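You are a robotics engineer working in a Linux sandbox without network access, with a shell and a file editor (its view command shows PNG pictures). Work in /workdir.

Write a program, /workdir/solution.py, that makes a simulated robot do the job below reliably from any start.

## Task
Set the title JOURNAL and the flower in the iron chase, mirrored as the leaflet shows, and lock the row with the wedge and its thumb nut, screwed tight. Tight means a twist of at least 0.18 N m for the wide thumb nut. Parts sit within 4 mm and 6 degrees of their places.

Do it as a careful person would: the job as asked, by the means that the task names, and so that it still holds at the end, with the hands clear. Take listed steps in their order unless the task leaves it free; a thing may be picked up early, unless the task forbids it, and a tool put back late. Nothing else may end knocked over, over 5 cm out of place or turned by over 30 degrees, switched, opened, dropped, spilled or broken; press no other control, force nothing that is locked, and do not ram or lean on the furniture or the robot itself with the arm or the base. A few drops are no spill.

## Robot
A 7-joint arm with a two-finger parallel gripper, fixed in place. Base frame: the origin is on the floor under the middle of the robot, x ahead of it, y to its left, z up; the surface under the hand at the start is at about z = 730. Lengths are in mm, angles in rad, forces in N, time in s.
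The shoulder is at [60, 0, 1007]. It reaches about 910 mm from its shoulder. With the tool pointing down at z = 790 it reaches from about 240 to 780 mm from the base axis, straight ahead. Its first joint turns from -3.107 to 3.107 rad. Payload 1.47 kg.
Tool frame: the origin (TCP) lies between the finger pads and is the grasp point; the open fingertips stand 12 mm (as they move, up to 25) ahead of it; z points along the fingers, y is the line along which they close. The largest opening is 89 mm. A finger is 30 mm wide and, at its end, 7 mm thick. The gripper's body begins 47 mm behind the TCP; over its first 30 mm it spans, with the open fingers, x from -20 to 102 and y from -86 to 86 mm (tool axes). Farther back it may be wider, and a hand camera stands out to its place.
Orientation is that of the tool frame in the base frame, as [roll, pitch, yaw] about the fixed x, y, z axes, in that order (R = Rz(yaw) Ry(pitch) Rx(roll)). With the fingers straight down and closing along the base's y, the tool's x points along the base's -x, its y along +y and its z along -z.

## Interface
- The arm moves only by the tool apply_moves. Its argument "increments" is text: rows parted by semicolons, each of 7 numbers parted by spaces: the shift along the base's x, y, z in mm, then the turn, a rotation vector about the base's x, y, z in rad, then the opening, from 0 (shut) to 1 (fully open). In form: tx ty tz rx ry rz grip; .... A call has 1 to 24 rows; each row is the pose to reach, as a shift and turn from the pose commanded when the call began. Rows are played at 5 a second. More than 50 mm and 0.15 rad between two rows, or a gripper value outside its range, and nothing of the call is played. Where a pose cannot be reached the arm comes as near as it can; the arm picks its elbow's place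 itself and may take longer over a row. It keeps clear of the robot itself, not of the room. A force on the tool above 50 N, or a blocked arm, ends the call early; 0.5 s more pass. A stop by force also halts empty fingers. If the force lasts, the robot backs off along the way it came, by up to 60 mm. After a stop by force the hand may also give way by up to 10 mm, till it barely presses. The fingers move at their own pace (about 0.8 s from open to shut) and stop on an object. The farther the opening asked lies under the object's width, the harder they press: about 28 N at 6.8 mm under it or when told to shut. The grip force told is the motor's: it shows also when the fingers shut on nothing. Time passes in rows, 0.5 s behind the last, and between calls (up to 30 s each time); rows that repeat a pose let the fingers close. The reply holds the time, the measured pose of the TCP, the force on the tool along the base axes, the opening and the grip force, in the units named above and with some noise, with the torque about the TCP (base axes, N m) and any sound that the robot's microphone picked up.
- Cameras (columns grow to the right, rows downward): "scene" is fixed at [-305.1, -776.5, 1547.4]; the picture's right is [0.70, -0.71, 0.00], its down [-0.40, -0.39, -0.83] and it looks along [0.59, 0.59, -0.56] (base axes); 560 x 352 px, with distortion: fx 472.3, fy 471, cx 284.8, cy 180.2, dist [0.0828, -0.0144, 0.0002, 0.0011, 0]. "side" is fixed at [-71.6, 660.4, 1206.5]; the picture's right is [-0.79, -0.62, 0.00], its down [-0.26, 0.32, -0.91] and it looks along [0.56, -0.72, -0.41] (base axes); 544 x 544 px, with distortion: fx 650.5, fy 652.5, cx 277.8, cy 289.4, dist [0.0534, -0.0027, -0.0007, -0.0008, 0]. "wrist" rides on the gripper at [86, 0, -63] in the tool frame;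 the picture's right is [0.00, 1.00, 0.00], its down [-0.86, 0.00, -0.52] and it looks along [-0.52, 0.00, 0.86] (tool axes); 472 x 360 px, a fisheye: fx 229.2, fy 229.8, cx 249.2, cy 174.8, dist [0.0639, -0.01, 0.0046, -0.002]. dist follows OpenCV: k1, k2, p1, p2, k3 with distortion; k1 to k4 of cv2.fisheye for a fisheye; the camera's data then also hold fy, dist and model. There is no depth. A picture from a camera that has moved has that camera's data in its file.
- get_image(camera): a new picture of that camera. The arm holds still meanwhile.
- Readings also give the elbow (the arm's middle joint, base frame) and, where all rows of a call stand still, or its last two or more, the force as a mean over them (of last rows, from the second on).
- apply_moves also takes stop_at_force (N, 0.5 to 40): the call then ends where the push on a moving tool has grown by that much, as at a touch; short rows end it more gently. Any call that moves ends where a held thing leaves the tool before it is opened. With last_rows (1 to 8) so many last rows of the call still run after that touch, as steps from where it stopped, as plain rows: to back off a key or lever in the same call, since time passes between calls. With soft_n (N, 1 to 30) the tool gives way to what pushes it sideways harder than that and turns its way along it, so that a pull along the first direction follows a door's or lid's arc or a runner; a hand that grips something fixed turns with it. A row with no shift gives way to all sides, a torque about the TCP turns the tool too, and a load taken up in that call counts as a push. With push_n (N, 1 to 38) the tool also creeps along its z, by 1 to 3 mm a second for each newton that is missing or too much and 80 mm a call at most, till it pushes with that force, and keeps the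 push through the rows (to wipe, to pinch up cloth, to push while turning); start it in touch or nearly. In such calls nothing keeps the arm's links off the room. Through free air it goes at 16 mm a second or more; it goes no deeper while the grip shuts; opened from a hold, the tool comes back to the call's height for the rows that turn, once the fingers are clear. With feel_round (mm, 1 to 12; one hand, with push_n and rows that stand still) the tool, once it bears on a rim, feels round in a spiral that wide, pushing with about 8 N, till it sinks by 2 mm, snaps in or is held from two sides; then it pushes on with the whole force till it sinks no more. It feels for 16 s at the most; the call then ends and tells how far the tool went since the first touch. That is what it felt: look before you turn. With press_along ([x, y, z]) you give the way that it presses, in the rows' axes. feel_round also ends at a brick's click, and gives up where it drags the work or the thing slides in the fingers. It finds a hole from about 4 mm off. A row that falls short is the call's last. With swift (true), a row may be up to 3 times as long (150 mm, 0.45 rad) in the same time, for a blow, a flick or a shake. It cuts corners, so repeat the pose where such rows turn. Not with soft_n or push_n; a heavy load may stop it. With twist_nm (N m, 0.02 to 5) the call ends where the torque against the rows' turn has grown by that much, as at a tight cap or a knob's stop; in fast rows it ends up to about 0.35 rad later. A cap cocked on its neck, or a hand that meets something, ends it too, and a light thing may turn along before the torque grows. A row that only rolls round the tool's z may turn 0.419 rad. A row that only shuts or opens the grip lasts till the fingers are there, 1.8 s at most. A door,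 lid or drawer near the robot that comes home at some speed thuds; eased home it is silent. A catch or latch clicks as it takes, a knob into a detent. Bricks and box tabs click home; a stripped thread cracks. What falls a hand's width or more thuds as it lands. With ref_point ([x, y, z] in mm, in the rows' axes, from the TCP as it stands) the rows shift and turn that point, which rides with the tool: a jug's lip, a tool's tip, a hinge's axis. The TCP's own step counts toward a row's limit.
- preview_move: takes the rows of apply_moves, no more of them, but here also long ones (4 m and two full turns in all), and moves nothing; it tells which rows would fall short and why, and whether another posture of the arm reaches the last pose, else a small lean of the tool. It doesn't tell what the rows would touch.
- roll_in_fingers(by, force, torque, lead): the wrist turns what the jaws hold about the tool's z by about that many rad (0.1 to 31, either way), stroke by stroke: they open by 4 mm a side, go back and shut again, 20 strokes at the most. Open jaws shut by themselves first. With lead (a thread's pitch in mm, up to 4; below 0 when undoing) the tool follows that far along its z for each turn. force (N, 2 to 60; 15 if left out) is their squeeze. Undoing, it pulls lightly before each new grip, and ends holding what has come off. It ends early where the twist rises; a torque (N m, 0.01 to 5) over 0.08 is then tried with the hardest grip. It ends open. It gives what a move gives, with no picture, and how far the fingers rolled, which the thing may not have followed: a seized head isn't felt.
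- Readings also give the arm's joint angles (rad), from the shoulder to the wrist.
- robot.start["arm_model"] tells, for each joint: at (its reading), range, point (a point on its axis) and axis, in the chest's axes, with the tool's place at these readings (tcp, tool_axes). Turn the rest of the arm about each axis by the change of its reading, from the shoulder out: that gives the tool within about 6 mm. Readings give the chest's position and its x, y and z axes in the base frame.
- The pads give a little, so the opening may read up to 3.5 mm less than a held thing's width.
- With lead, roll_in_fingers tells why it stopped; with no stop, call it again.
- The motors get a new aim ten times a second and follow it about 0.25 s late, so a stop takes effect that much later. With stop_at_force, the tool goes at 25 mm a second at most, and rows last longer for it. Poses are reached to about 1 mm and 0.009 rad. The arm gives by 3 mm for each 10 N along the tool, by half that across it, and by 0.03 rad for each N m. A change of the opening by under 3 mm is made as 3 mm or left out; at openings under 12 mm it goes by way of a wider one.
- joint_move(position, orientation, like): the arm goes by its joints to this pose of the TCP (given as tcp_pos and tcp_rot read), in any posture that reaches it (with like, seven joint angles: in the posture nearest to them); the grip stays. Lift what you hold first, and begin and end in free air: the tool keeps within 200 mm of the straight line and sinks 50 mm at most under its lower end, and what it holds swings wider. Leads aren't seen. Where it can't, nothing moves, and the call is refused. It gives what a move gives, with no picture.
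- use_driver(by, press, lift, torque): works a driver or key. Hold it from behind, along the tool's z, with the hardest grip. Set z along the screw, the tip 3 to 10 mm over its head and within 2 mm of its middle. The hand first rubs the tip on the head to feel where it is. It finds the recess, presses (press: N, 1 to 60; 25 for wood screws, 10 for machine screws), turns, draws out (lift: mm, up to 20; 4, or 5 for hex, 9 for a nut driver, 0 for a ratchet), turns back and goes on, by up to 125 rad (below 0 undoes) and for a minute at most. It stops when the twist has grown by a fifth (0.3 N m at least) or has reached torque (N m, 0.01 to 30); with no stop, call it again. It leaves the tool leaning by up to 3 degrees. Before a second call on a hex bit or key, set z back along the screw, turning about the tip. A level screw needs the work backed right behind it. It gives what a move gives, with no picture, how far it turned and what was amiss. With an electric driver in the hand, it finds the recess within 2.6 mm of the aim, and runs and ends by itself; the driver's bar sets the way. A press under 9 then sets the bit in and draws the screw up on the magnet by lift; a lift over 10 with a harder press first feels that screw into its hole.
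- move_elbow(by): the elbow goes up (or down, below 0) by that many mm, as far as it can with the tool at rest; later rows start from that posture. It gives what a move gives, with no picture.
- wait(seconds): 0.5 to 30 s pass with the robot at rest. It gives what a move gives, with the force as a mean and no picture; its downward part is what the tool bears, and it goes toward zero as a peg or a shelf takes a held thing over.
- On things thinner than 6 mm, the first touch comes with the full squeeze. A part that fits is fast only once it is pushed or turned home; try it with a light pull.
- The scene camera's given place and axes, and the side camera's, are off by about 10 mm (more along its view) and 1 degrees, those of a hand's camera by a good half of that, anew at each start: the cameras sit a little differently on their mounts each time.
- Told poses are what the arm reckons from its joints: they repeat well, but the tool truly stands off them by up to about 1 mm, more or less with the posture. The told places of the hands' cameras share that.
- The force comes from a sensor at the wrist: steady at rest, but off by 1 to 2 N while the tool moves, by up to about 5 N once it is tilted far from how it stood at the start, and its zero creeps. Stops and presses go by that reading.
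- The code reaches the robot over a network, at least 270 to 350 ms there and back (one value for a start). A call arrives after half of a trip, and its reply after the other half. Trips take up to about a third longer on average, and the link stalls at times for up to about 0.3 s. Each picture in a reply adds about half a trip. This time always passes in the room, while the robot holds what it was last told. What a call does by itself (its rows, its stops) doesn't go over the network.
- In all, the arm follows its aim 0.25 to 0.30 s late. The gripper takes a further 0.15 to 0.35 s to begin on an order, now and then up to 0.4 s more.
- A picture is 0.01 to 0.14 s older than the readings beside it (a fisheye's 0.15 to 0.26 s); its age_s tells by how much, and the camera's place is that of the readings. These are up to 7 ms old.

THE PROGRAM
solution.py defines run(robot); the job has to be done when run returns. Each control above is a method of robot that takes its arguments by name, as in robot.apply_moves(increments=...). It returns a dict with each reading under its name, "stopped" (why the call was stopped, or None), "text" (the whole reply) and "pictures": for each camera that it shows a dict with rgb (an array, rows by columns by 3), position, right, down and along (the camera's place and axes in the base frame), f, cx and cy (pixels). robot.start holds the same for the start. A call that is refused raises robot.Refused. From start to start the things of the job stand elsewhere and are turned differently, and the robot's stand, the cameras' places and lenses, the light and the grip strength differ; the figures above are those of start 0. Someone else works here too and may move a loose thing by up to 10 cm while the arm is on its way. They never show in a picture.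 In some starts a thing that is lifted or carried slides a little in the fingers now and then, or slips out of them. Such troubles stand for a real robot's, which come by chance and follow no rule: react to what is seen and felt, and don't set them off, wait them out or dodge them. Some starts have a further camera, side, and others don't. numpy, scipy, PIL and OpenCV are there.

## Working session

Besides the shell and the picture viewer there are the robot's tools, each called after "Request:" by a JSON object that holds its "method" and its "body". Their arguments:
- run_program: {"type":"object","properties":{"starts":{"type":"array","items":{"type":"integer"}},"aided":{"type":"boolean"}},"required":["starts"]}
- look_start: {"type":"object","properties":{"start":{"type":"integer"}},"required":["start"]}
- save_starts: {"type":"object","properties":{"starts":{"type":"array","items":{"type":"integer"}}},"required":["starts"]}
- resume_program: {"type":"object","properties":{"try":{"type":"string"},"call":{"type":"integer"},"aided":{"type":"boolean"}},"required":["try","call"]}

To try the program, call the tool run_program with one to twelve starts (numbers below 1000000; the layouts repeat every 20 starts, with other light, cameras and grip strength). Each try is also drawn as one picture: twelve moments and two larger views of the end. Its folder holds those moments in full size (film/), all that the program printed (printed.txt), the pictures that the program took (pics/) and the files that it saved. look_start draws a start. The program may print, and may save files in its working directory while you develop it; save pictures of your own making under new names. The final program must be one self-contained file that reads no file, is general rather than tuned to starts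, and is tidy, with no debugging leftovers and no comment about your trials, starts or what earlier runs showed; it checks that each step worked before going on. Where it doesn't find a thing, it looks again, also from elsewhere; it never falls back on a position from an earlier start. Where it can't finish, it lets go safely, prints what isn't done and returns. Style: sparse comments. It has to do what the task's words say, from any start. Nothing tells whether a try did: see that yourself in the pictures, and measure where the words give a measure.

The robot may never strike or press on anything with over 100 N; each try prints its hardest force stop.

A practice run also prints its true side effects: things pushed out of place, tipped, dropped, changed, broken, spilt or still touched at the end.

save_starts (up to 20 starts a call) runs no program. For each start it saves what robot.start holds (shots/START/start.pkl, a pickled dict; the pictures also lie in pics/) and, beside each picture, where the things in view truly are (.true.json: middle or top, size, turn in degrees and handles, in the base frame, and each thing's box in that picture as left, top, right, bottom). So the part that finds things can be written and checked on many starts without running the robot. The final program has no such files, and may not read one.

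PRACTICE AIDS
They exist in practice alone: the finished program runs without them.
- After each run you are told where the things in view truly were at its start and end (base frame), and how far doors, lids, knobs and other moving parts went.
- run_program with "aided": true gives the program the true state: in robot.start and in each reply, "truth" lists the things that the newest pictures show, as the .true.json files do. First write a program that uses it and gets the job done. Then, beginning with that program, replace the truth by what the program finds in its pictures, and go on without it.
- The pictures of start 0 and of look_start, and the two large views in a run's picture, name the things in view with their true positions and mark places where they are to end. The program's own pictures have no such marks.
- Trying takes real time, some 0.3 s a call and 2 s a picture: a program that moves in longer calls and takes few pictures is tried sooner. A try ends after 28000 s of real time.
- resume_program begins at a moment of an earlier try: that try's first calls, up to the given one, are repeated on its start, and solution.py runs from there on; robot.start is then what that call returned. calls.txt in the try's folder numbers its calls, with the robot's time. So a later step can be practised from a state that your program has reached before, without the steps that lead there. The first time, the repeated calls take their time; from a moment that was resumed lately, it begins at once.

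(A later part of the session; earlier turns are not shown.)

```bash
cd /workdir && cat build.py && sed -n 1,520p solution.py
```

```text
import sys,re
final=len(sys.argv)>1
out=''
for f in ('part_vision.py','part_fallen.py','part_arm.py','part_job.py'):
    t=open(f).read(); t=re.sub(r'^from part_\w+ import \*\n','',t); out+=t
if final: out=''.join(l for l in out.splitlines(True) if not l.rstrip().endswith('#D'))
else:
    out=''.join(l.replace('print(','dprint(') if l.rstrip().endswith('#D') else l.replace('print(','bprint(') for l in out.splitlines(True))
    out=out.replace('import cv2\n',"import sys; sys.path.insert(0, '/workdir')\nfrom dev2 import Spy, dprint, bprint\nimport cv2\n",1)
    out=out.replace('def run(robot):','def run_(robot):')+'''

def run(robot):
    global R
    R = Spy(robot)
    try: run_(R)
    finally: R.save()
'''
open('solution.py','w').write(out); compile(out,'solution.py','exec'); print(len(out.splitlines()),'lines')
"""Sets JOURNAL and the flower in the iron chase and locks the row with the wedge and its thumb nut."""
from itertools import combinations, combinations_with_replacement, product

import cv2
import numpy as np
from scipy import ndimage
from scipy.optimize import least_squares
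from scipy.spatial.transform import Rotation

PI = np.pi
ROW = ['J', 'O', 'U', 'R', 'N', 'A', 'L', 'flower']

# Heights above the table, and places along the chase (its x points to the closed end), in mm.
TRAY_FLOOR, CHASE_FLOOR, LOW_WALL, HIGH_WALL, STUD_TOP, NUT_TOP = 4.0, 10.0, 14.0, 22.0, 29.0, 32.0
CLOSED_END, STUD_X = 124.3, -105.2
BODY = 30.0


# ---------------------------------------------------------------- geometry

def wrap(angle):
    return (angle + PI) % (2 * PI) - PI


def unit(v):
    return v / (np.linalg.norm(v, axis=-1, keepdims=True) + 1e-12)


def direction(angle):
    return np.array([np.cos(angle), np.sin(angle), 0.0])


def turn(vector):
    return Rotation.from_rotvec(vector).as_matrix()


class Pose:
    def __init__(self, p=(0, 0, 0), R=np.eye(3)):
        self.p, self.R = np.array(p, float), R

    def __call__(self, points):
        return np.asarray(points, float) @ self.R.T + self.p

    def __matmul__(self, other):
        return Pose(self(other.p), self.R @ other.R)

    def inverse(self):
        return Pose(-self.p @ self.R, self.R.T)

    def nudged(self, step):
        return self @ Pose(step[:3], turn(step[3:]))

    def shifted(self, by):
        return Pose(self.p + by, self.R)

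    def at_height(self, z):
        return Pose([*self.p[:2], z], self.R)

    @property
    def yaw(self):
        return np.arctan2(self.R[1, 0], self.R[0, 0])


def level(x, y, z, yaw):
    return Pose([x, y, z], turn([0, 0, yaw]))


def hits(origins, rays, boxes, nearest=0.0, farthest=np.inf):
    """Which rays meet one of the boxes (rows of x0, x1, y0, y1, z0, z1)?"""
    rays = np.where(abs(rays) < 1e-9, 1e-9, rays)[..., None, :]
    origins = origins[..., None, :]
    a, b = (boxes[:, 0::2] - origins) / rays, (boxes[:, 1::2] - origins) / rays
    enter, leave = np.minimum(a, b).max(-1), np.maximum(a, b).min(-1)
    return ((leave > enter) & (leave > nearest) & (enter < farthest)).any(-1)


def fingertip(gap):
    """How far the fingertips stand ahead of the TCP at this opening."""
    return float(np.interp(gap, [0, 14, 30, 40, 50, 70, 89], [24.4, 25.4, 25.2, 24.2, 23.0, 19.0, 12.4]))


# ---------------------------------------------------------------- shapes of the parts

def circle(radius, count):
    normals = np.array([direction(a) for a in np.arange(count) * 2 * PI / count])
    return radius * normals, np.cross([0, 0, 1], normals), normals


def line(a, b, normal, step):
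    a, b = np.array(a, float), np.array(b, float)
    count = max(2, int(np.linalg.norm(b - a) / step))
    points = a + (np.arange(count)[:, None] + 1) / (count + 1) * (b - a)
    return points, np.tile(unit(b - a), (count, 1)), np.tile(unit(np.array(normal, float)), (count, 1))


def join(edges):
    return tuple(np.vstack(part) for part in zip(*edges))


def silhouette(boxes, eye, step):
    """Points, tangents and outward normals of the boxes' level edges that stand out against the background."""
    edges = []
    for x0, x1, y0, y1, z0, z1 in boxes:
        for z, up in ((z0, -1), (z1, 1)):
            edges += [line((x0, y, z), (x1, y, z), (0, out, up), step) for y, out in ((y0, -1), (y1, 1))]
            edges += [line((x, y0, z), (x, y1, z), (out, 0, up), step) for x, out in ((x0, -1), (x1, 1))]
    points, tangents, normals = join(edges)
    across = unit(np.cross(tangents, points - eye))
    across *= np.sign((across * normals).sum(1))[:, None]
    keep = np.ones(len(points), bool)
    for margin in (0.05, 2.0):
        keep &= ~hits(eye, points + margin * across - eye, boxes)
    return points[keep], tangents[keep], across[keep]


def arc(x, y, radius, start, end):
    return [(x + radius * np.cos(a), y + radius * np.sin(a)) for a in np.radians(np.linspace(start, end, 13))]


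class Block:
    """A type block. Its origin is the middle of the face; y is up in the mirrored glyph."""
    height, steepest = 22.0, 0.87
    grip_point, touch_point = (0, 0, -7.5), (0, 0, 1)

    def __init__(self, name, width, strokes, pen=2.15, symmetric=False):
        self.name, self.width, self.symmetric = name, width, symmetric
        self.channel = 'petal' if name == 'flower' else 'wood'
        self.boxes = np.array([[-width / 2, width / 2, -BODY / 2, BODY / 2, -self.height, 0]])
        x, y = np.meshgrid(np.arange(-80, 81) * 0.2, np.arange(-80, 81) * 0.2)
        grid = np.stack([x, y], -1)
        self.clear = np.full(x.shape, np.inf)
        for stroke in map(np.array, strokes):
            for a, b in zip(stroke, stroke[1:]):
                t = np.clip((grid - a) @ (b - a) / ((b - a) @ (b - a) + 1e-9), 0, 1)
                self.clear = np.minimum(self.clear, np.linalg.norm(grid - a - t[..., None] * (b - a), axis=-1) - pen)
        contours, _ = cv2.findContours((self.clear < 0).astype(np.uint8), cv2.RETR_LIST, cv2.CHAIN_APPROX_NONE)
        j, i = np.vstack(contours)[::5, 0].T
        dy, dx = np.gradient(ndimage.gaussian_filter(self.clear, 2), 0.2)
        normals = np.stack([dx[i, j], dy[i, j], 0 * i], 1)
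        smooth = np.linalg.norm(normals, axis=1) > 0.93
        normals = unit(normals)
        points = np.stack([x[i, j], y[i, j], 0 * i], 1) - self.clear[i, j][:, None] * normals
        self.outline = points[smooth], np.cross([0, 0, 1], normals[smooth]), normals[smooth]

    def edges(self, eye):
        """The glyph stands 1 mm proud: its foot shows on the near side, its top on the far side."""
        points, tangents, normals = self.outline
        far = (normals * (eye - points)).sum(1) < 0
        return points + np.outer(far, [0, 0, 1]), tangents, normals

    def face(self, blur=0.9):
        """Points 1 mm apart on the face, and how much bare wood shows at each."""
        columns = int(self.width - 1.6) // 2
        x, y = np.meshgrid(np.arange(-columns, columns + 1.0), np.arange(-14, 15.0))
        bare = ndimage.gaussian_filter((self.clear > 0).astype(np.float32), blur / 0.2)
        return np.stack([x, y, 0 * x + 0.5], -1), bare[(80 + 5 * y).astype(int), (80 + 5 * x).astype(int)]


class Wedge:
    """Its origin is the top of the hole; x points to the end that meets the row, which is undercut by the slant."""
    name, height, width, channel, symmetric = 'wedge', 12.0, 61.0, 'colour', False
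    grip_point, touch_point, steepest, slant = (12, 0, -6.5), (23, 0, 0), 1.0, 4.0
    boxes = np.array([[-18.5, 42.5, -15, 15, -12, 0]])
    top = np.array([[x, y, 0] for x in range(-16, 41, 4) for y in range(-12, 13, 4) if np.hypot(x, y) > 6])

    def edges(self, eye):
        return join([silhouette(self.boxes, eye, 2.5), circle(3.5, 28)])


class Nut:
    """Its origin is the top of the hole. Its sides look alike, but it takes the thread only one way up."""
    name, height, width, channel, symmetric = 'nut', 10.0, 25.6, 'colour', True
    grip_point, touch_point, steepest = (0, 0, -7.5), (0, 0, 0), 1.0
    turned_over = Pose([0, 0, -height], turn([PI, 0, 0]))
    boxes = np.array([[-12.8, 12.8, -12.8, 12.8, -10, 0]])
    top = circle(8, 24)[0]

    def edges(self, eye):
        points, tangents, normals = circle(12.4, 48)
        far = normals @ unit(eye) < 0.1
        return join([(points[far], tangents[far], normals[far]), circle(3.3, 28)])


class Chase:
    """Its origin is on the table under its middle."""
    name, channel = 'chase', 'wood'
    boxes = np.array([[-61.9, 136, -36, 36, 4, HIGH_WALL], [-124.3, -61.9, -36, 36, 4, LOW_WALL],
                      [-136, -124.3, -36, 36, 4, 18]])
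    relief = np.array([[-136, 136, -36, 36, 0, CHASE_FLOOR], [CLOSED_END, 136, -36, 36, 0, HIGH_WALL], boxes[2],
                       [-61.9, 136, 15.3, 36, 0, HIGH_WALL], [-61.9, 136, -36, -15.3, 0, HIGH_WALL],
                       [-136, -61.9, 15.3, 36, 0, LOW_WALL], [-136, -61.9, -36, -15.3, 0, LOW_WALL],
                       [STUD_X - 3, STUD_X + 3, -3, 3, 0, STUD_TOP]])

    def edges(self, eye):
        """The outline, without the middle of a far end, which the parts may hide."""
        edges = silhouette(self.boxes, eye, 3.0)
        x, y, _ = edges[0].T
        hidden = (abs(y) < 22) & (x * (x - eye[0]) > 0)
        return tuple(values[~hidden] for values in edges)

    def contrast(self, rgb, seen):
        warmth = (rgb[..., :2].max(-1) - rgb[..., 2]) / (rgb.sum(-1) + 10)
        return np.percentile(warmth[seen], 70) - warmth - 0.11


class Tray:
    """Its origin is on the table under its middle. The rims have a margin."""
    boxes = np.array([[-120, 120, -105, 105, 0, TRAY_FLOOR]])
    relief = np.array([boxes[0], [-123, -114, -108, 108, 0, 9], [114, 123, -108, 108, 0, 9],
                       [-123, 123, -108, -99, 0, 9], [-123, 123, 99, 108, 0, 9]])

    def contrast(self, rgb, seen):
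        redness = np.log((rgb[..., 0] + 10) / (rgb[..., 1] + 10))
        return abs(redness - np.median(redness[seen])) - 0.17


CAP = 10.85
BLOCKS = {block.name: block for block in (
    Block('J', 16.8, [[(-4.45, CAP)] + arc(0, -6.4, 4.45, 180, 360) + [(4.45, -5.9)]]),
    Block('O', 24.0, [arc(0, 2.8, 8.05, 0, 180) + arc(0, -2.8, 8.05, 180, 360) + [(8.05, 2.8)]], symmetric=True),
    Block('U', 22.7, [[(-7.45, CAP)] + arc(0, -3.4, 7.45, 180, 360) + [(7.45, CAP)]]),
    Block('R', 21.7, [[(6.9, -CAP), (6.9, CAP)] + arc(-1.3, 5.45, 5.4, 90, 270) + [(6.9, 0.05)],
                      [(0.3, 0), (-6.9, -CAP)]]),
    Block('N', 25.0, [[(-8.7, CAP), (-8.7, -CAP), (8.7, CAP), (8.7, -CAP)]], symmetric=True),
    Block('A', 26.4, [[(-9.3, -CAP), (0, CAP), (9.3, -CAP)], [(-6.5, -4.3), (6.5, -4.3)]]),
    Block('L', 19.2, [[(5.65, CAP), (5.65, -CAP), (-5.65, -CAP)]]),
    Block('flower', 28.0, [[petal, petal] for petal in ((6.9, 0), (-6.9, 0), (0, 6.9), (0, -6.9))], 4.7, True),
    Block('E', 20.4, [[(-6.1, CAP), (6.1, CAP), (6.1, -CAP), (-6.1, -CAP)], [(6.1, 0), (-3.7, 0)]]),
    Block('T', 18.0, [[(-5.1, CAP), (5.1, CAP)], [(0, CAP), (0, -CAP)]]),
    Block('K', 26.7, [[(9.5, CAP), (9.5, -CAP)], [(-9.5, CAP), (9.5, -2)], [(2.5, 2.5), (-9.5, -CAP)]]))}
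WEDGE, NUT, CHASE, TRAY = Wedge(), Nut(), Chase(), Tray()


# ---------------------------------------------------------------- the hand camera

MOUNT = Pose([86, 0, -63], Rotation.from_matrix([[0, -0.856, -0.517], [1, 0, 0], [0, -0.517, 0.856]]).as_matrix())
TONES = {'wood': np.float32([0.5, 1.0, -0.8]), 'petal': np.float32([-0.3, 1.0, 0.0])}


class Picture:
    def __init__(self, data, gap, correction):
        self.data, self.gap = data, gap
        axes = np.array([data['right'], data['down'], data['along']]).T
        self.told = Pose(data['position'], Rotation.from_matrix(axes).as_matrix())
        self.tool = self.told @ MOUNT.inverse()
        self.correct(correction)
        self.rgb = np.asarray(data['rgb'], np.float32)
        soft = cv2.GaussianBlur(self.rgb, (0, 0), 0.6)
        self.channels = {name: (soft @ tone)[..., None] for name, tone in TONES.items()}
        self.channels['colour'] = np.log(soft + 15)
        self.usable = self._usable()

    def correct(self, correction):
        self.camera = self.told.nudged(correction)
        self.eye = self.camera.p

    def _usable(self):
        """The pixels inside the lens's circle that the gripper leaves free."""
        height, width = self.rgb.shape[:2]
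        pixels = np.stack(np.meshgrid(np.arange(width), np.arange(height)), -1)
        rays = self.rays(pixels[::2, ::2])
        inner, tip = self.gap / 2, fingertip(self.gap)
        boxes = [[-45, 45, -90, 90, -200, -42]]
        for y0, y1 in ((inner - 0.5, inner + 13), (-inner - 13, -inner + 0.5)):
            boxes += [[-17, 17, y0, y1, -60, tip + 1.5]]
        for y0, y1 in ((inner - 6, 100), (-100, -inner + 6)):
            boxes += [[-22, 22, y0, y1, -100, tip - 45]]
        free = ~hits(self.tool.inverse()(self.eye), rays @ self.tool.R, np.array(boxes))
        free &= rays @ self.camera.R[:, 2] > np.cos(0.98)
        free = cv2.resize(free.astype(np.uint8), (width, height), interpolation=cv2.INTER_NEAREST)
        return cv2.erode(free, np.ones((5, 5), np.uint8), borderValue=0).astype(np.float32)

    def cover(self, part, pose):
        """Counts the pixels of a held part as hidden."""
        x0, x1 = part.boxes[0, :2]
        hull = [[x, y, z] for x in (x0 - 2, x1 + 2) for y in (-16.5, 16.5) for z in (2, -part.height - 3)]
        cv2.fillConvexPoly(self.usable, cv2.convexHull(np.round(self.project(pose(hull))).astype(np.int32)), 0)

    def _stretch(self, angle):
        k, q = self.data['dist'], angle * angle
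        return 1 + q * (k[0] + q * (k[1] + q * (k[2] + q * k[3])))

    def project(self, points):
        d, v = self.data, (np.asarray(points, float) - self.eye) @ self.camera.R
        radius = np.hypot(v[..., 0], v[..., 1]) + 1e-9
        angle = np.minimum(np.arctan2(radius, v[..., 2]), 1.5)
        scale = angle * self._stretch(angle) / radius
        return np.stack([d['f'] * scale * v[..., 0] + d['cx'], d['fy'] * scale * v[..., 1] + d['cy']], -1)

    def rays(self, pixels):
        d = self.data
        a, b = (pixels[..., 0] - d['cx']) / d['f'], (pixels[..., 1] - d['cy']) / d['fy']
        angle = radius = np.hypot(a, b) + 1e-9
        for _ in range(6):
            angle = radius / self._stretch(angle)
        return np.stack([a / radius * np.sin(angle), b / radius * np.sin(angle), np.cos(angle)], -1) @ self.camera.R.T

    def read(self, image, points):
        """The image's values where these points of the room show."""
        pixels = self.project(points).astype(np.float32)
        flat = pixels if pixels.ndim == 3 else pixels.reshape(1, -1, 2)
        values = cv2.remap(image, flat[..., 0], flat[..., 1], cv2.INTER_LINEAR)
        return values.reshape(pixels.shape[:-1] + values.shape[2:])

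    def shows(self, points):
        return self.read(self.usable, points) > 0.99


def plane(pose, half_x, half_y, step):
    """A grid of points in the pose's xy plane."""
    nx, ny = int(half_x / step), int(half_y / step)
    x, y = np.meshgrid(np.arange(-nx, nx + 1) * step, np.arange(-ny, ny + 1) * step)
    return pose(np.stack([x, y, 0 * x], -1))


def find_edges(picture, part, pose, reach):
    """Looks for the part's edges within reach (px) of where the pose puts them."""
    points, tangents, normals = part.edges(pose.inverse()(picture.eye))
    seen = picture.shows(pose(points))
    points, tangents, normals = points[seen], tangents[seen], normals[seen]
    pixels = picture.project(pose(points))
    along = unit(picture.project(pose(points + 0.1 * tangents)) - pixels)
    out = along[:, ::-1] * [1, -1]
    out *= np.sign(((picture.project(pose(points + 0.1 * normals)) - pixels) * out).sum(1))[:, None]
    offsets = np.arange(-reach - 1, reach + 1.01, 0.25)
    spots = (pixels[:, None, None] + offsets[:, None, None] * out[:, None, None]
             + np.array([-0.8, 0, 0.8])[:, None] * along[:, None, None])
    image = picture.channels[part.channel]
    profile = np.stack([ndimage.map_coordinates(layer, [spots[..., 1], spots[..., 0]], order=1, mode='nearest').mean(2)
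                        for layer in image.transpose(2, 0, 1)], -1)
    slope = profile[:, 6:] - profile[:, :-6]
    slope = slope[..., 0] if part.channel in TONES else np.linalg.norm(slope, axis=-1)
    slope = ndimage.gaussian_filter1d(slope, 1.5, axis=1, mode='nearest')
    peak = slope.argmax(1)
    inner = np.clip(peak, 1, slope.shape[1] - 2)
    before, top, after = (slope[np.arange(len(peak)), inner + k] for k in (-1, 0, 1))
    offset = offsets[inner + 3] + 0.125 * (before - after) / np.minimum(before - 2 * top + after, -1e-9)
    found = (peak == inner) & (top > (2.5 if part.channel in TONES else 0.03))
    return points, pixels + np.clip(offset, -reach - 1, reach + 1)[:, None] * out, out, found


def fit(picture, part, pose, reaches=(3, 2, 1.5), freedom=(10, 10, 0, 0, 0, 0.2)):
    """Fits the pose to the edges. Returns it, and the share of edge points that agree."""
    freedom = np.array(freedom, float)
    state = np.zeros(6)
    for reach in reaches:
        points, targets, out, found = find_edges(picture, part, pose.nudged(state * freedom), reach)
        if found.sum() < 12:
            return pose, 0.0
        errors = [((picture.project(pose.nudged((state + step) * freedom)(points)) - targets) * out).sum(1)
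                  for step in np.vstack([np.zeros(6), 1e-3 * np.eye(6)])]
        error, slopes = errors[0], (np.array(errors[1:]) - errors[0]).T / 1e-3
        for scale in (0.6, 0.35, 0.25, 0.25):
            weight = found / (1 + (error / (scale * reach)) ** 2)
            normal = slopes.T @ (weight[:, None] * slopes) + np.eye(6)
            step = -np.linalg.solve(normal, slopes.T @ (weight * error) + state)
            state, error = state + step, error + slopes @ step
    return pose.nudged(state * freedom), float(np.mean(found & (abs(error) < 0.8)))


def peaks(score, least, spacing, most):
    rows, columns = np.nonzero((score == ndimage.maximum_filter(score, spacing)) & (score > least))
    return sorted(zip(rows, columns), key=lambda place: -score[place])[:most]


def likeness(picture, block, pose):
    """How well the picture shows this block's face at this pose, from 0 to 1."""
    points, bare = block.face(max(0.6, np.linalg.norm(pose.p - picture.eye) / 220))
    points = pose(points)
    seen = picture.shows(points)
    if seen.mean() < 0.8:
        return 0.0
    values, bare = picture.read(picture.channels[block.channel], points)[seen], bare[seen]
    if bare.min() > 0.3:
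        return 0.0
    colours = picture.read(picture.rgb, points)[seen]
    wood, ink = (np.median(colours[where], 0) + 1 for where in (bare > 0.7, bare <= 0.3))
    redness = ink[0] / ink[1] * wood[1] / wood[0]
    if (redness > 1.35) != (block.name == 'flower') or not 0.85 < wood[0] / wood[1] < 1.6 or values.std() < 2:
        return 0.0
    tone = TONES[block.channel]
    flaws = [wood[2] / wood[1] - 0.9, (ink @ tone) / max(wood @ tone, 1) - 0.68, 0.85 - redness]
    return float(np.corrcoef(values, bare)[0, 1] - np.maximum(flaws, 0).sum())


def find_blocks(picture, middle, half, blocks, yaws):
    """Searches a square around middle (at the height of the faces). Returns (likeness, block, pose), best first."""
    guesses = []
    faces = [(block, block.face(1.1)[1]) for block in blocks]
    for yaw in yaws:
        points = plane(level(*middle, yaw), half + 15, half + 15, 1.0)
        seen = picture.shows(points) & (unit(points - picture.eye)[..., 2] < -0.5)
        seen = cv2.blur(seen.astype(np.float32), (17, 25)) > 0.85
        grain = (2 * (np.indices(seen.shape).sum(0) % 2)).astype(np.float32)
        images = {channel: picture.read(picture.channels[channel], points) + grain for channel in TONES}
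        for block, face in faces:
            rows, columns = face.shape[0] // 2, face.shape[1] // 2
            inside = np.s_[rows:-rows, columns:-columns]
            score = cv2.matchTemplate(images[block.channel], face, cv2.TM_CCOEFF_NORMED) * seen[inside]
            if score.max() > 0.55:
                guesses += [(score[place], block, level(*points[inside][place], yaw))
                            for place in peaks(score, 0.55, 9, 3)]
    results, tried = [], []
    for _, block, pose in sorted(guesses, key=lambda guess: -guess[0]):
        near = [other for other, place in tried if np.linalg.norm(place - pose.p) < 12]
        if block in near or len(near) > 2 or len(tried) > 60:
            continue
        tried.append((block, pose.p))
        pose, share = fit(picture, block, pose)
        if share > 0.6:
            results.append((likeness(picture, block, pose), block, pose))
    kept = []
    for result in sorted(results, key=lambda result: -result[0]):
        if result[0] > 0.72 and all(np.linalg.norm(result[2].p - other[2].p) > 15 for other in kept):
            kept.append(result)
    return kept


def dark_holes(picture, middle, half):
    points = plane(level(*middle, 0), half + 10, half + 10, 0.7)
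    image = np.log(picture.read(picture.rgb.max(2), points) + 8)
    image = cv2.GaussianBlur(image, (0, 0), 1.8)
    around = np.min([np.roll(image, np.round(10 * direction(a)[:2]).astype(int), (0, 1))
                     for a in np.arange(10) * PI / 5], 0)
    seen = cv2.erode(picture.shows(points).astype(np.uint8), np.ones((15, 15), np.uint8), borderValue=0)
    return [points[place] for place in peaks((around - image) * seen, 0.12, 9, 12)]


def find_holed(picture, part, middle, half, yaws):
    """Searches for the wedge or the nut by its hole. Returns the pose, or None."""
    best, best_score = None, 1.05
    for hole in dark_holes(picture, middle, half):
        ring = picture.read(picture.rgb, hole + circle(7.5, 16)[0])
        red, green, blue = np.median(ring, 0) + 1
        brass = blue < 0.52 * green and green < 1.1 * red or min(red, green) > 215
        if brass != (part is NUT) or green > 1.12 * red:
            continue
        poses = [level(*hole, yaw) for yaw in (yaws if part is WEDGE else yaws[:1])]
        pose, share = fit(picture, part, max(poses, key=lambda pose: edge_contrast(picture, part, pose)))
        mottle = np.ptp(np.percentile(picture.read(picture.channels['colour'], pose(part.top)).mean(1), (10, 90)))
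        score = share + 2 * edge_contrast(picture, part, pose) - mottle / 2
        if score > best_score:
            best, best_score = pose, score
    return best


def edge_contrast(picture, part, pose):
    points, _, normals = part.edges(pose.inverse()(picture.eye))
    inside, outside = (picture.read(picture.channels['colour'], pose(points + k * normals)) for k in (-2, 2))
    return np.minimum(np.linalg.norm(inside - outside, axis=1), 0.4) @ picture.shows(pose(points)) / len(points)


def find_slab(pictures, slab, middle, half):
    """Searches for the chase or a tray by its colour and size. Returns a score and a pose, maybe end for end."""
    step, (length, width) = 2.5, slab.boxes[0, [1, 3]]
    points = plane(level(*middle, 0), half + 150, half + 150, step)
    likely, steepest = np.zeros(points.shape[:2], np.float32), np.full(points.shape[:2], 0.45)
    for picture in pictures:
        steep = -unit(points - picture.eye)[..., 2] * picture.shows(points)
        better = steep > steepest
        if better.any():
            contrast = slab.contrast(picture.read(picture.rgb, points), steep > 0.45)
            likely[better], steepest[better] = np.clip(contrast[better] / 0.04, -1, 1), steep[better]
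    best = 0.0, None
    grid = plane(Pose(), 180, 180, step)
    for yaw in np.radians(np.arange(0, 180, 2)):
        x, y = abs(level(0, 0, 0, -yaw)(grid)[..., :2]).transpose(2, 0, 1)
        beyond, beside = np.maximum(x - length, y - width), y > width + 3
        inside, outside = (beyond < -2) & (beyond > -16), (beyond > 3) & (beyond < 14)
        kernel = np.zeros(x.shape, np.float32)
        for zone, weight in ((inside, 0.5), (outside & beside, -0.35), (outside & ~beside, -0.15)):
            kernel[zone] = weight / zone.sum()
        score = cv2.filter2D(likely, -1, kernel, borderType=cv2.BORDER_CONSTANT)
        place = np.unravel_index(score.argmax(), score.shape)
        if score[place] > best[0]:
            best = float(score[place]), level(*points[place], yaw)
    return best


def stud_gleam(picture, chase):
    """How much brighter than the iron around it the place of the stud is; None if that is out of view."""
    axis = [[STUD_X, 0, z] for z in np.linspace(CHASE_FLOOR + 4, STUD_TOP, 12)]
    stud, around = (chase(np.vstack([circle(r, 8)[0] + point for r in radii for point in axis]))
                    for radii in ((0.7, 2), (7, 9)))
    if not picture.shows(stud).all():
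        return None
    light = picture.rgb.mean(2)
    return np.percentile(picture.read(light, stud), 90) / (np.percentile(picture.read(light, around), 70) + 3)


def calibrate(sightings, correction, face_z):
    """Finds the camera's true seat on the hand, and the faces' height, from blocks seen in several pictures."""
    pictures = list({id(picture): picture for picture, _, _ in sightings}.values())
    names = sorted({name for _, name, _ in sightings})
    places = [np.median([pose.p[:2] for _, other, pose in sightings if other == name], 0) for name in names]
    pixels = [picture.project(pose([0, 0, 0.5])) for picture, _, pose in sightings]

    def miss(x):
        blocks, play = x[7:7 + 2 * len(names)].reshape(-1, 2), x[7 + 2 * len(names):].reshape(-1, 3)
        for picture in pictures:
            picture.correct(x[:6])
        errors = [picture.project([*blocks[names.index(name)], x[6] + 0.5] + play[pictures.index(picture)]) - pixel
                  for (picture, name, _), pixel in zip(sightings, pixels)]
        return np.concatenate([np.ravel(errors) / 0.2, play.ravel() / 0.25, x[:3] / 10, x[3:6] / 0.02])

    start = np.concatenate([correction, [face_z], *places, np.zeros(3 * len(pictures))])
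    solution = least_squares(miss, start, loss='soft_l1', f_scale=1.5, x_scale='jac')
    solution = least_squares(miss, solution.x, loss='cauchy', f_scale=2.0, x_scale='jac')
    scatter = 0.2 * np.percentile(abs(miss(solution.x)[:2 * len(sightings)]), 85)
    return solution.x[:6], solution.x[6], scatter


# ---------------------------------------------------------------- parts in any attitude

CUBE_TURNS, HALF_TURNS = Rotation.create_group('O'), Rotation.create_group('D2')


class Solid:
    """A part's body as a prism. Its corners are given from its middle."""
```

```bash
cd /workdir && sed -n 520,1010p solution.py
```

```text
    def __init__(self, part):
        low, high = part.boxes[0].reshape(3, 2).T
        self.middle, self.half = (high + low) / 2, (high - low) / 2
        ring = circle(1, 12)[0] if part is NUT else np.array([[1, 1, 0], [-1, 1, 0], [-1, -1, 0], [1, -1, 0]])
        count, up = len(ring), np.array([0, 0, 1])
        self.corners = np.vstack([ring + up, ring - up]) * self.half
        sides, edges = (ring + np.roll(ring, -1, 0)).astype(float), []
        if part is WEDGE:
            self.corners[[4, 7], 0] -= WEDGE.slant
            sides[3] = WEDGE.height, 0, -WEDGE.slant
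        for i, side in enumerate(sides):
            j = (i + 1) % count
            edges += [(i, j, up, side), (i + count, j + count, -up, side), (i, i + count, sides[i - 1], side)]
        self.first, self.second, *self.normals = map(np.array, zip(*edges))

    def agreement(self, picture, field, places, turns):
        """For many poses at once: how well the edges in sight follow those of the picture, from -1 to 1."""
        pixels = picture.project(places[:, None] + np.einsum('nij,cj->nci', turns, self.corners)) @ [1, 1j]
        eyes = np.einsum('nij,ni->nj', turns, picture.eye - places)
        facing = np.any([eyes @ normals.T > (normals * self.corners[self.first]).sum(1) for normals in self.normals], 0)
        start, span = pixels[:, self.first], pixels[:, self.second] - pixels[:, self.first]
        total = 0
        for share in (0.13, 0.38, 0.62, 0.87):
            spots = start + share * span + (0.5 + 0.5j)
            total = total + field[np.clip(spots.imag, 0, field.shape[0] - 1).astype(int),
                                  np.clip(spots.real, 0, field.shape[1] - 1).astype(int)] / 4
        length = abs(span) + 1e-6
        return -(facing * (total * span.conj() ** 2).real / length).sum(1) / (facing * length).sum(1)


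def corners(part, pose):
    solid = Solid(part)
    return pose(solid.middle + solid.corners)


def edge_field(picture):
    """The edges as complex numbers: their strength, up to 1, at twice the angle of their normals."""
    dy, dx = np.gradient(cv2.GaussianBlur(picture.channels['colour'], (0, 0), 0.5), axis=(0, 1))
    slope = dx + 1j * dy
    return (slope ** 2).mean(2) / ((abs(slope) ** 2).mean(2) + 0.022 ** 2) * picture.usable


def find_solid(pictures, part, middle, half, vacant):
    """Searches the vacant room above middle for the part's body. Returns a score and the body's pose."""
    solid, random = Solid(part), np.random.default_rng(0)
    fields = [edge_field(picture) for picture in pictures]
    places = middle + random.uniform([-half, -half, 4], [half, half, 50], (300000, 3))
    places = places[vacant(places)]
    count = len(places)
    angles = random.random((count, 2)) * [PI / 2, 2 * PI]
    angles[::2, 0] = 0
    turns = Rotation.from_euler('xz', angles) * CUBE_TURNS[random.integers(0, 24, count)]

    def rate(places, turns):
        return np.mean([solid.agreement(picture, field, places, turns.as_matrix())
                        for picture, field in zip(pictures, blurred)], 0)

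    for blur, rounds, keep, copies in ((3.5, 0, 3000, 1), (3.0, 10, 800, 1), (1.8, 16, 200, 1), (1.0, 30, 20, 4),
                                       (0.8, 30, 10, 4), (0.5, 40, 1, 1)):
        blurred = [ndimage.gaussian_filter(field, blur).astype(np.complex64) for field in fields]
        scores = rate(places, turns)
        for _ in range(rounds):
            step = random.normal(0, blur, (len(places), 6)) * random.uniform(0.2, 1, (len(places), 1))
            new_places, new_turns = places + 0.7 * step[:, :3], turns * Rotation.from_rotvec(0.05 * step[:, 3:])
            new_scores = rate(new_places, new_turns)
            better = (new_scores > scores) & vacant(new_places)
            places[better], scores[better] = new_places[better], new_scores[better]
            turns = Rotation.from_quat(np.where(better[:, None], new_turns.as_quat(), turns.as_quat()))
        best = np.repeat(np.argsort(-scores)[:keep], copies)
        places, turns = places[best], turns[best] * HALF_TURNS[np.arange(len(best)) % copies]
    return scores.max(), Pose(places[0], turns[0].as_matrix())


def with_face(pictures, part, body):
    """The part's pose from its body's, with the evidence: a face is where the glyph shows, or else out of sight."""
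    solid, choices = Solid(part), []
    if part is WEDGE:
        return 0.5, body @ Pose(-solid.middle)
    for cube in CUBE_TURNS.as_matrix():
        sizes = abs(cube.T) @ solid.half
        if abs(sizes - solid.half).max() > 2.3:
            continue
        face = body @ Pose(R=cube) @ Pose([0, 0, sizes[2] + 0.5])
        views = [picture for picture in pictures if unit(picture.eye - face.p) @ face.R[:, 2] > 0.25]
        if part is NUT:
            evidence = face.R[2, 2] / 2
        elif views:
            points = plane(face, part.width / 2 + 3, 18, 1.0)
            matches = [cv2.matchTemplate(picture.read(picture.channels[part.channel], points), part.face(1.1)[1],
                                         cv2.TM_CCOEFF_NORMED).max() for picture in views]
            evidence = (max(matches) + np.mean(matches)) / 2
        else:
            evidence = 0.5 - 0.02 * face.R[2, 2]
        choices.append((evidence, Pose(body.p - face.R @ solid.middle, face.R)))
    return max(choices, key=lambda choice: choice[0])


# ---------------------------------------------------------------- the arm

FULL_OPENING = 89.0
ARM_LENGTH, WRIST_OFFSET, HAND_LENGTH, NEAREST = 636.0, 76.0, 247.0, 255.0


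class Setback(Exception):
    """A step has not worked."""


class Stance:
    """A tool pose with the fingers down: the heading is the camera's side, a tilt raises the camera."""

    def __init__(self, p, heading, tilt=0.0, roll=0.0):
        self.p, self.heading, self.tilt = np.array(p, float), heading, tilt
        self.angles = np.array([heading, tilt, roll])
        self.pose = Pose(p, Rotation.from_euler('ZXY', [heading, PI + roll, tilt]).as_matrix())

    @staticmethod
    def of(pose, rough_heading):
        heading = rough_heading + wrap(np.arctan2(pose.R[0, 1], -pose.R[1, 1]) - rough_heading)
        return Stance(pose.p, heading, np.arctan2(pose.R[2, 0], -pose.R[2, 2]), -np.arcsin(pose.R[2, 1]))

    def shifted(self, by):
        return Stance(self.p + by, *self.angles)

    def raised(self, by):
        return self.shifted([0, 0, by])

    def at_height(self, z):
        return self.raised(z - self.p[2])

    def turned(self, angle, about):
        return Stance(about + turn([0, 0, angle]) @ (self.p - about), *(self.angles + [angle, 0, 0]))

    def toward(self, other, share):
        return Stance(self.p + share * (other.p - self.p), *(self.angles + share * (other.angles - self.angles)))

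    def gap_to(self, other):
        """The way and the turn between the two."""
        return np.linalg.norm(other.p - self.p), np.linalg.norm(other.angles - self.angles)


def azimuth(p):
    return np.arctan2(p[1], p[0])


def distance(a, b):
    return float(np.hypot(a[0] - b[0], a[1] - b[1]))


def in_steps(start, targets, step):
    path = []
    for target in targets:
        way, swing = start.gap_to(target)
        count = int(np.ceil(max(way / step, swing / 0.13) - 1e-3))
        path += [start.toward(target, (k + 1) / count) for k in range(count)]
        start = target
    return path


class Arm:
    def __init__(self, robot):
        self.robot, self.correction, self.bias, self.cramped = robot, np.zeros(6), np.zeros(3), False
        self.shoulder = np.add(robot.start['chest position'], robot.start['arm_model']['point'][0])
        self.read(robot.start)
        self.aim, self.trust, self.opening = self.stance, 1, self.width

    def read(self, reply):
        self.stopped, self.width = reply.get('stopped'), reply['gripper_width']
        self.force = np.array(reply['wrist_force'])
        pose = Pose(reply['tcp_pos'], Rotation.from_euler('xyz', reply['tcp_rot']).as_matrix())
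        self.stance = Stance.of(pose, azimuth(pose.p) - reply['joint angles'][6])

    def call(self, control, **arguments):
        try:
            return getattr(self.robot, control)(**arguments)
        except self.robot.Refused as refusal:
            raise Setback(f'the robot refused: {refusal}')

    def overreach(self, stance):
        axis = stance.pose.R[:, 2]
        wrist = stance.p - HAND_LENGTH * axis - self.shoulder
        return np.hypot(np.linalg.norm(np.cross(wrist, axis)) - WRIST_OFFSET, wrist @ axis) - ARM_LENGTH

    def within_reach(self, stance):
        while self.overreach(stance) > 0:
            stance = stance.shifted(-3 * direction(azimuth(stance.p - self.shoulder)))
        return stance.shifted(max(0, NEAREST - np.hypot(*stance.p[:2])) * direction(azimuth(stance.p)))

    def play(self, stances, **options):
        """Plays rows, and keeps track of the commanded pose, which the readings show only roughly."""
        rows = []
        for stance in stances:
            spin = Rotation.from_matrix(stance.pose.R @ self.aim.pose.R.T).as_rotvec()
            numbers = [*(stance.p - self.aim.p), *spin, np.clip(self.opening / FULL_OPENING, 0, 1)]
            rows.append(' '.join(f'{number:.4f}' for number in numbers))
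        self.read(self.call('apply_moves', increments=';'.join(rows), **options))
        last = stances[-1]
        seen = Stance.of(self.stance.pose, self.stance.heading if self.stopped else last.heading)
        way, swing = last.gap_to(seen)
        if self.stopped or way + 60 * swing > 4:
            self.aim, self.trust = seen, 1
            return False
        self.trust = min(self.trust + 1, 8)
        self.aim = last.toward(seen, 1 / self.trust if np.linalg.norm(self.force) < 3 else 0)
        return True

    def glide(self, *targets, step=40.0, **options):
        """Goes in straight lines. Returns False where the robot stopped short."""
        path = [self.within_reach(stance) for stance in in_steps(self.aim, targets, step) + [targets[-1]]]
        path = in_steps(self.aim, path, 48) + path[-1:]
        return all(self.play(path[k:k + 24], **options) for k in range(0, len(path), 24))

    def move(self, *targets, step=40.0):
        arrived = self.glide(*targets, step=step)
        if not arrived and not self.stopped and np.linalg.norm(self.aim.p - targets[-1].p) < 12:
            arrived = self.glide(targets[-1])
        if not arrived:
            self.cramped = not self.stopped
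            raise Setback(self.stopped or 'the arm fell short')

    def feel(self, target, step=0.8, force=3.5):
        """Creeps to the target. Returns False at a touch."""
        return self.glide(target, step=step, stop_at_force=force)

    def grip(self, opening):
        self.opening = opening
        self.play([self.aim] * 3)

    def roll(self, angle, torque):
        """Screws down. Returns True where the twist rose to the torque."""
        self.read(self.call('roll_in_fingers', by=angle, force=60, torque=torque, lead=1.0))
        self.aim, self.trust, self.opening = self.stance, 1, self.width
        return 'torque asked' in (self.stopped or '')

    def unwind(self, stance):
        """Goes by the joints, into the posture with the elbow up."""
        bearing, angles = azimuth(stance.p), Rotation.from_matrix(stance.pose.R).as_euler('xyz')
        self.read(self.call('joint_move', position=stance.p.tolist(), orientation=angles.tolist(),
                            like=[bearing, 0, 0, 1.9, 0, 1.2, wrap(bearing - stance.heading)]))
        self.aim, self.trust, self.cramped = self.stance, 1, False

    def look(self):
        picture = Picture(self.call('get_image', camera='wrist')['pictures']['wrist'], self.width, self.correction)
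        self.bias = picture.tool.p - self.stance.p
        return picture

    def as_seen(self):
        """The tool's pose in the camera's reckoning, which differs a little from the readings."""
        return self.stance.pose.shifted(self.bias)

    def stance_for(self, pose):
        return Stance.of(pose.shifted(-self.bias), self.aim.heading)


# ---------------------------------------------------------------- the job

ALL_YAWS = np.radians(np.arange(0, 360, 10))
PARTS, FLOWER = {**BLOCKS, 'wedge': WEDGE, 'nut': NUT}, BLOCKS['flower']
LEADING = 0.12
STROKE = 1.5
TIGHT, TIGHTER = 0.20, 0.28
TILTS = np.arange(-8, 9) * 0.07


def spiral(spacing, radius):
    spots = [spacing * np.array([i + j / 2, j * 0.866, 0]) for i in range(-4, 5) for j in range(-4, 5)]
    spots = [spot for spot in spots if np.linalg.norm(spot) <= radius]
    return sorted(spots, key=lambda spot: np.hypot(spot[0], 1.3 * spot[1]))


def place_in_row(block):
    """Where along the chase the block's middle belongs."""
    return CLOSED_END + block.width / 2 - sum(BLOCKS[name].width + LEADING for name in ROW[:ROW.index(block.name) + 1])


def search(picture, part, guess, half, yaws):
    """Looks for one part around a guess. Returns its pose, or None."""
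    if part in (WEDGE, NUT):
        return find_holed(picture, part, guess.p, half, np.sort(np.append(yaws, np.add(yaws, 0.087))))
    for _, block, pose in find_blocks(picture, guess.p, half, BLOCKS.values(), yaws):
        if block is part:
            return aligned(part, pose, guess)
    return None


def aligned(part, pose, model):
    """Of the poses that look alike, the one turned most like the model."""
    count = 4 if part is FLOWER else 1 + part.symmetric
    poses = [pose @ level(0, 0, 0, 2 * PI * k / count) for k in range(count)]
    return max(poses, key=lambda turned: np.trace(model.R.T @ turned.R))


def meeting_point(sightings):
    """The point nearest to the lines of sight from the pictures to the poses."""
    planes = [np.eye(3) - np.outer(*[unit(pose.p - picture.eye)] * 2) for picture, pose in sightings]
    return np.linalg.solve(sum(planes), sum(across @ pose.p for across, (_, pose) in zip(planes, sightings)))


def hand_points(width):
    """Points of the hand, in its own frame, that need room while it closes on a part of this width."""
    tip, inner = fingertip(width), width / 2
    pads = product(np.linspace(-15, 15, 7), np.linspace(inner - 2, inner + 14, 4), [tip])
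    fingers = product((-15, 15), (inner, inner + 19), (tip - 12, tip - 28))
    links, body = product((-15, 15), [inner + 35], [tip - 45]), product((-20, 102), (0, 20, 40), [-47])
    points = np.array([*pads, *fingers, *links, *body])
    return np.vstack([points, points * [1, -1, 1]])


def squared(attitude, axis):
    """A part's attitude in the hand once the fingers have shut along this one of its axes."""
    swing = np.cross(attitude[:, axis] * np.sign(attitude[1, axis]), [0, 1, 0])
    return turn(unit(swing) * np.arcsin(np.linalg.norm(swing))) @ attitude


def landing(part, attitude):
    """How far up a held part's face can be laid (1, 0 or -1), the hand's tilt for that, and the tilt it can take."""
    x, _, z = attitude[:, abs(attitude[1]).argmin()]
    half, choices = Solid(part).half, []
    for tilt in np.arctan2(-x, z) + np.arange(-3, 4) * PI / 2:
        upward, taken = Stance([0, 0, 0], 0, tilt).pose.R[2] @ attitude, np.clip(tilt, -0.35, part.steepest)
        if abs(tilt - taken) < min(0.37, 0.55 * half.min() / (abs(upward) @ half)):
            choices.append((round(upward[2]), tilt, taken))
    return max(choices, key=lambda choice: choice[0] - 0.1 * abs(choice[1]))


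class Typesetter:
    def __init__(self, robot):
        self.arm = Arm(robot)
        self.table = 730.0
        self.places, self.homes, self.trays, self.tried = {}, {}, [], []
        self.chase, self.rear = None, 500.0
        self.holding, self.held = None, None
        self.done, self.nut_is_on, self.searches = [], False, 0

    # ------------------------------------------------------------ getting about

    def clear(self, stance):
        """Is the stance in reach, with the camera clear of the leaflet behind the chase?"""
        ahead = np.cos(stance.heading)
        return self.arm.overreach(stance) < 0 and (ahead < 0.35 or stance.p[0] + 110 * ahead < self.rear)

    def cruise(self):
        """The height at which the hand and what it holds pass over everything on the table."""
        hang = corners(self.holding, self.held)[:, 2].max() if self.holding else 0
        return self.table + max(82, hang + 42)

    def travel(self, target):
        """Goes over the target. The hand swings round only upright, and well short of the leaflet."""
        arm, cruise = self.arm, self.cruise()
        start = arm.within_reach(arm.aim.at_height(max(arm.aim.p[2], cruise)))
        heading = start.heading + wrap(target.heading - start.heading)
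        if abs(heading - azimuth(target.p)) > 3.2:
            heading -= 2 * PI * np.sign(heading)
        end = arm.within_reach(Stance([*target.p[:2], max(target.p[2], cruise)], heading, target.tilt))
        between = [start, end]
        if abs(heading - start.heading) > 0.4 or distance(start.p, end.p) > 150:
            between = [Stance(stance.p, stance.heading) for stance in between]
        if np.cos(np.linspace(start.heading, heading, 20)).max() > 0.5:
            between = [stance.shifted([min(0, self.rear - 125 - stance.p[0]), 0, 0]) for stance in between]
        arm.move(start, *between, end, step=25 if self.holding else 45)

    def rise(self):
        self.arm.glide(self.arm.aim.at_height(max(self.arm.aim.p[2], self.cruise())), step=15)

    def stand_back(self):
        arm = self.arm
        self.rise()
        if not self.holding:
            arm.opening = FULL_OPENING
        arm.glide(Stance([min(arm.aim.p[0], 430), arm.aim.p[1], self.table + 350], arm.aim.heading), step=30)

    def view(self, point, heading, height, back=0.0, tilt=0.0):
        self.travel(Stance([*(point - back * direction(heading))[:2], self.table + height], heading, tilt))
        picture = self.arm.look()
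        if self.holding:
            picture.cover(self.holding, picture.tool @ self.held)
        return picture

    def over(self, tips, heading, opening):
        """Brings the hand over a point. Returns the stance that has the fingertips there."""
        stance = Stance(tips, heading).raised(fingertip(opening))
        self.arm.opening = opening
        self.travel(stance)
        self.arm.look()
        return self.arm.stance_for(stance.pose)

    def touch(self, point, heading):
        """Feels for a surface with the shut fingers. Returns how far above the point it lies."""
        arm = self.arm
        stance = self.over(point, heading, 0)
        if arm.feel(stance.raised(10), step=2.5):
            arm.feel(stance.raised(-9))
        height = arm.stance.p[2] - stance.p[2] - 0.3
        self.rise()
        return height

    # ------------------------------------------------------------ finding things

    def overview(self):
        side = 1 if self.arm.aim.p[1] > 0 else -1
        self.stand_back()
        self.arm.unwind(Stance([470, 330 * side, self.table + 300], PI / 2))
        return [self.view(np.array([470, y * side, 0]), PI / 2, 300) for y in (330, 110, -110, -330)]

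    def on_tray(self, part, point, yaw=0.0):
        return level(*point[:2], self.table + TRAY_FLOOR + part.height, yaw)

    def blocks_in(self, picture, half, middle=None):
        if middle is None:
            middle = picture.eye - 0.3 * (picture.eye[2] - self.table) * direction(picture.tool.yaw)
        return find_blocks(picture, self.on_tray(Block, middle).p, half, BLOCKS.values(), ALL_YAWS)

    def survey(self):
        """Finds the chase and the groups of blocks from high up, then lists each group from nearer."""
        overview = self.overview()
        score, self.chase = find_slab(overview, CHASE, [500, 0, self.table + 18], 280)
        if score < 0.45:
            raise Setback('the chase is not to be seen')
        self.chase = self.chase.at_height(self.table)
        self.rear = self.chase.p[0] + 160
        found = [result for picture in overview for result in self.blocks_in(picture, 260)]
        points = [pose.p for score, block, pose in found if score > 0.8 and block.name not in 'JLT']
        groups = []
        while points and len(groups) < 3:
            group = max(([p for p in points if distance(p, q) < 170] for q in points), key=len)
            groups.append((np.min(group, 0) + np.max(group, 0)) / 2)
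            points = [p for p in points if distance(p, groups[-1]) > 200]
        if not groups:
            raise Setback('no type is to be seen')
        groups.sort(key=lambda middle: -distance(middle, self.arm.shoulder))
        pictures = [self.view(middle, PI / 2, 150) for middle in groups]
        self.take_stock(pictures)
        self.tune_camera(groups[::-1])
        for picture in overview + pictures:
            picture.correct(self.arm.correction)
        self.take_stock(pictures)
        self.homes = dict(self.places)
        trays = [find_slab(overview, TRAY, [*middle[:2], self.table + 9], 100) for middle in groups]
        self.trays = [pose.at_height(self.table) for score, pose in trays if score > 0.6]
        self.find_chase(known=False)

    def take_stock(self, pictures):
        found = [result for picture in pictures for result in self.blocks_in(picture, 170)]
        upright = np.angle(sum(np.exp(1j * pose.yaw) for _, block, pose in found if not block.symmetric))
        for _, block, pose in sorted(found, key=lambda result: result[0] + 0.1 * np.cos(result[2].yaw - upright)):
            self.places[block.name] = aligned(block, pose, level(0, 0, 0, upright))
        for picture in pictures:
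            for part in (WEDGE, NUT):
                pose = search(picture, part, self.on_tray(part, picture.tool.p, upright), 170, ALL_YAWS)
                if pose:
                    self.places[part.name] = pose

    def tune_camera(self, groups):
        """Looks at one group of blocks from many sides to find how the camera really sits."""
        for middle in groups * 2:
            names = [name for name, pose in self.places.items() if name in BLOCKS and distance(pose.p, middle) < 130]
            if len(names) < 3:
                continue
            middle = np.mean([self.places[name].p for name in names], 0)
            side = np.sign(middle[1])
            pictures = [self.view(middle, side * heading, *rest) for heading, *rest in (
                (1.57, 150, -10), (2.9, 82, 20), (1.57, 82, 30), (1.57, 120, -50, 0.4), (1.57, 120, -30, -0.25),
                (-1.57, 150, 50), (-1.57, 82, 10), (-1.57, 120, -50, 0.4))]
            correction, face_z = self.arm.correction, self.table + TRAY_FLOOR + Block.height
            for half in (30, 25, 25):
                sightings = []
                for picture, name in product(pictures, names):
                    guess = self.places[name].at_height(face_z)
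                    found = find_blocks(picture, guess.p, half, [BLOCKS[name]], [guess.yaw])
                    sightings += [(picture, name, pose) for _, _, pose in found[:1]]
                if len(sightings) < 8:
                    break
                correction, face_z, scatter = calibrate(sightings, correction, face_z)
            if len(sightings) >= 15 and scatter < 0.45:
                self.arm.correction, self.table = correction, face_z - TRAY_FLOOR - Block.height
                return
        raise Setback('the camera could not be checked on the type')

    def flip(self):
        """The hand's turn against the chase that keeps the camera away from the leaflet."""
        def cost(flip):
            heading = self.chase.yaw + flip
            return abs(wrap(heading - azimuth(self.chase.p))) + 10 * (np.cos(heading) > 0.15)
        return min((0.0, PI), key=cost)

    def track_chase(self, picture, reach=5, freedom=(3, 3, 1.5, 0, 0, 0.02)):
        """Refines the chase's pose. Returns False if it isn't where it was."""
        pose, share = fit(picture, CHASE, self.chase, (reach, 3, 1.5, 1.5), freedom)
        change = self.chase.inverse() @ pose
        if share > 0.75:
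            self.chase = pose
```

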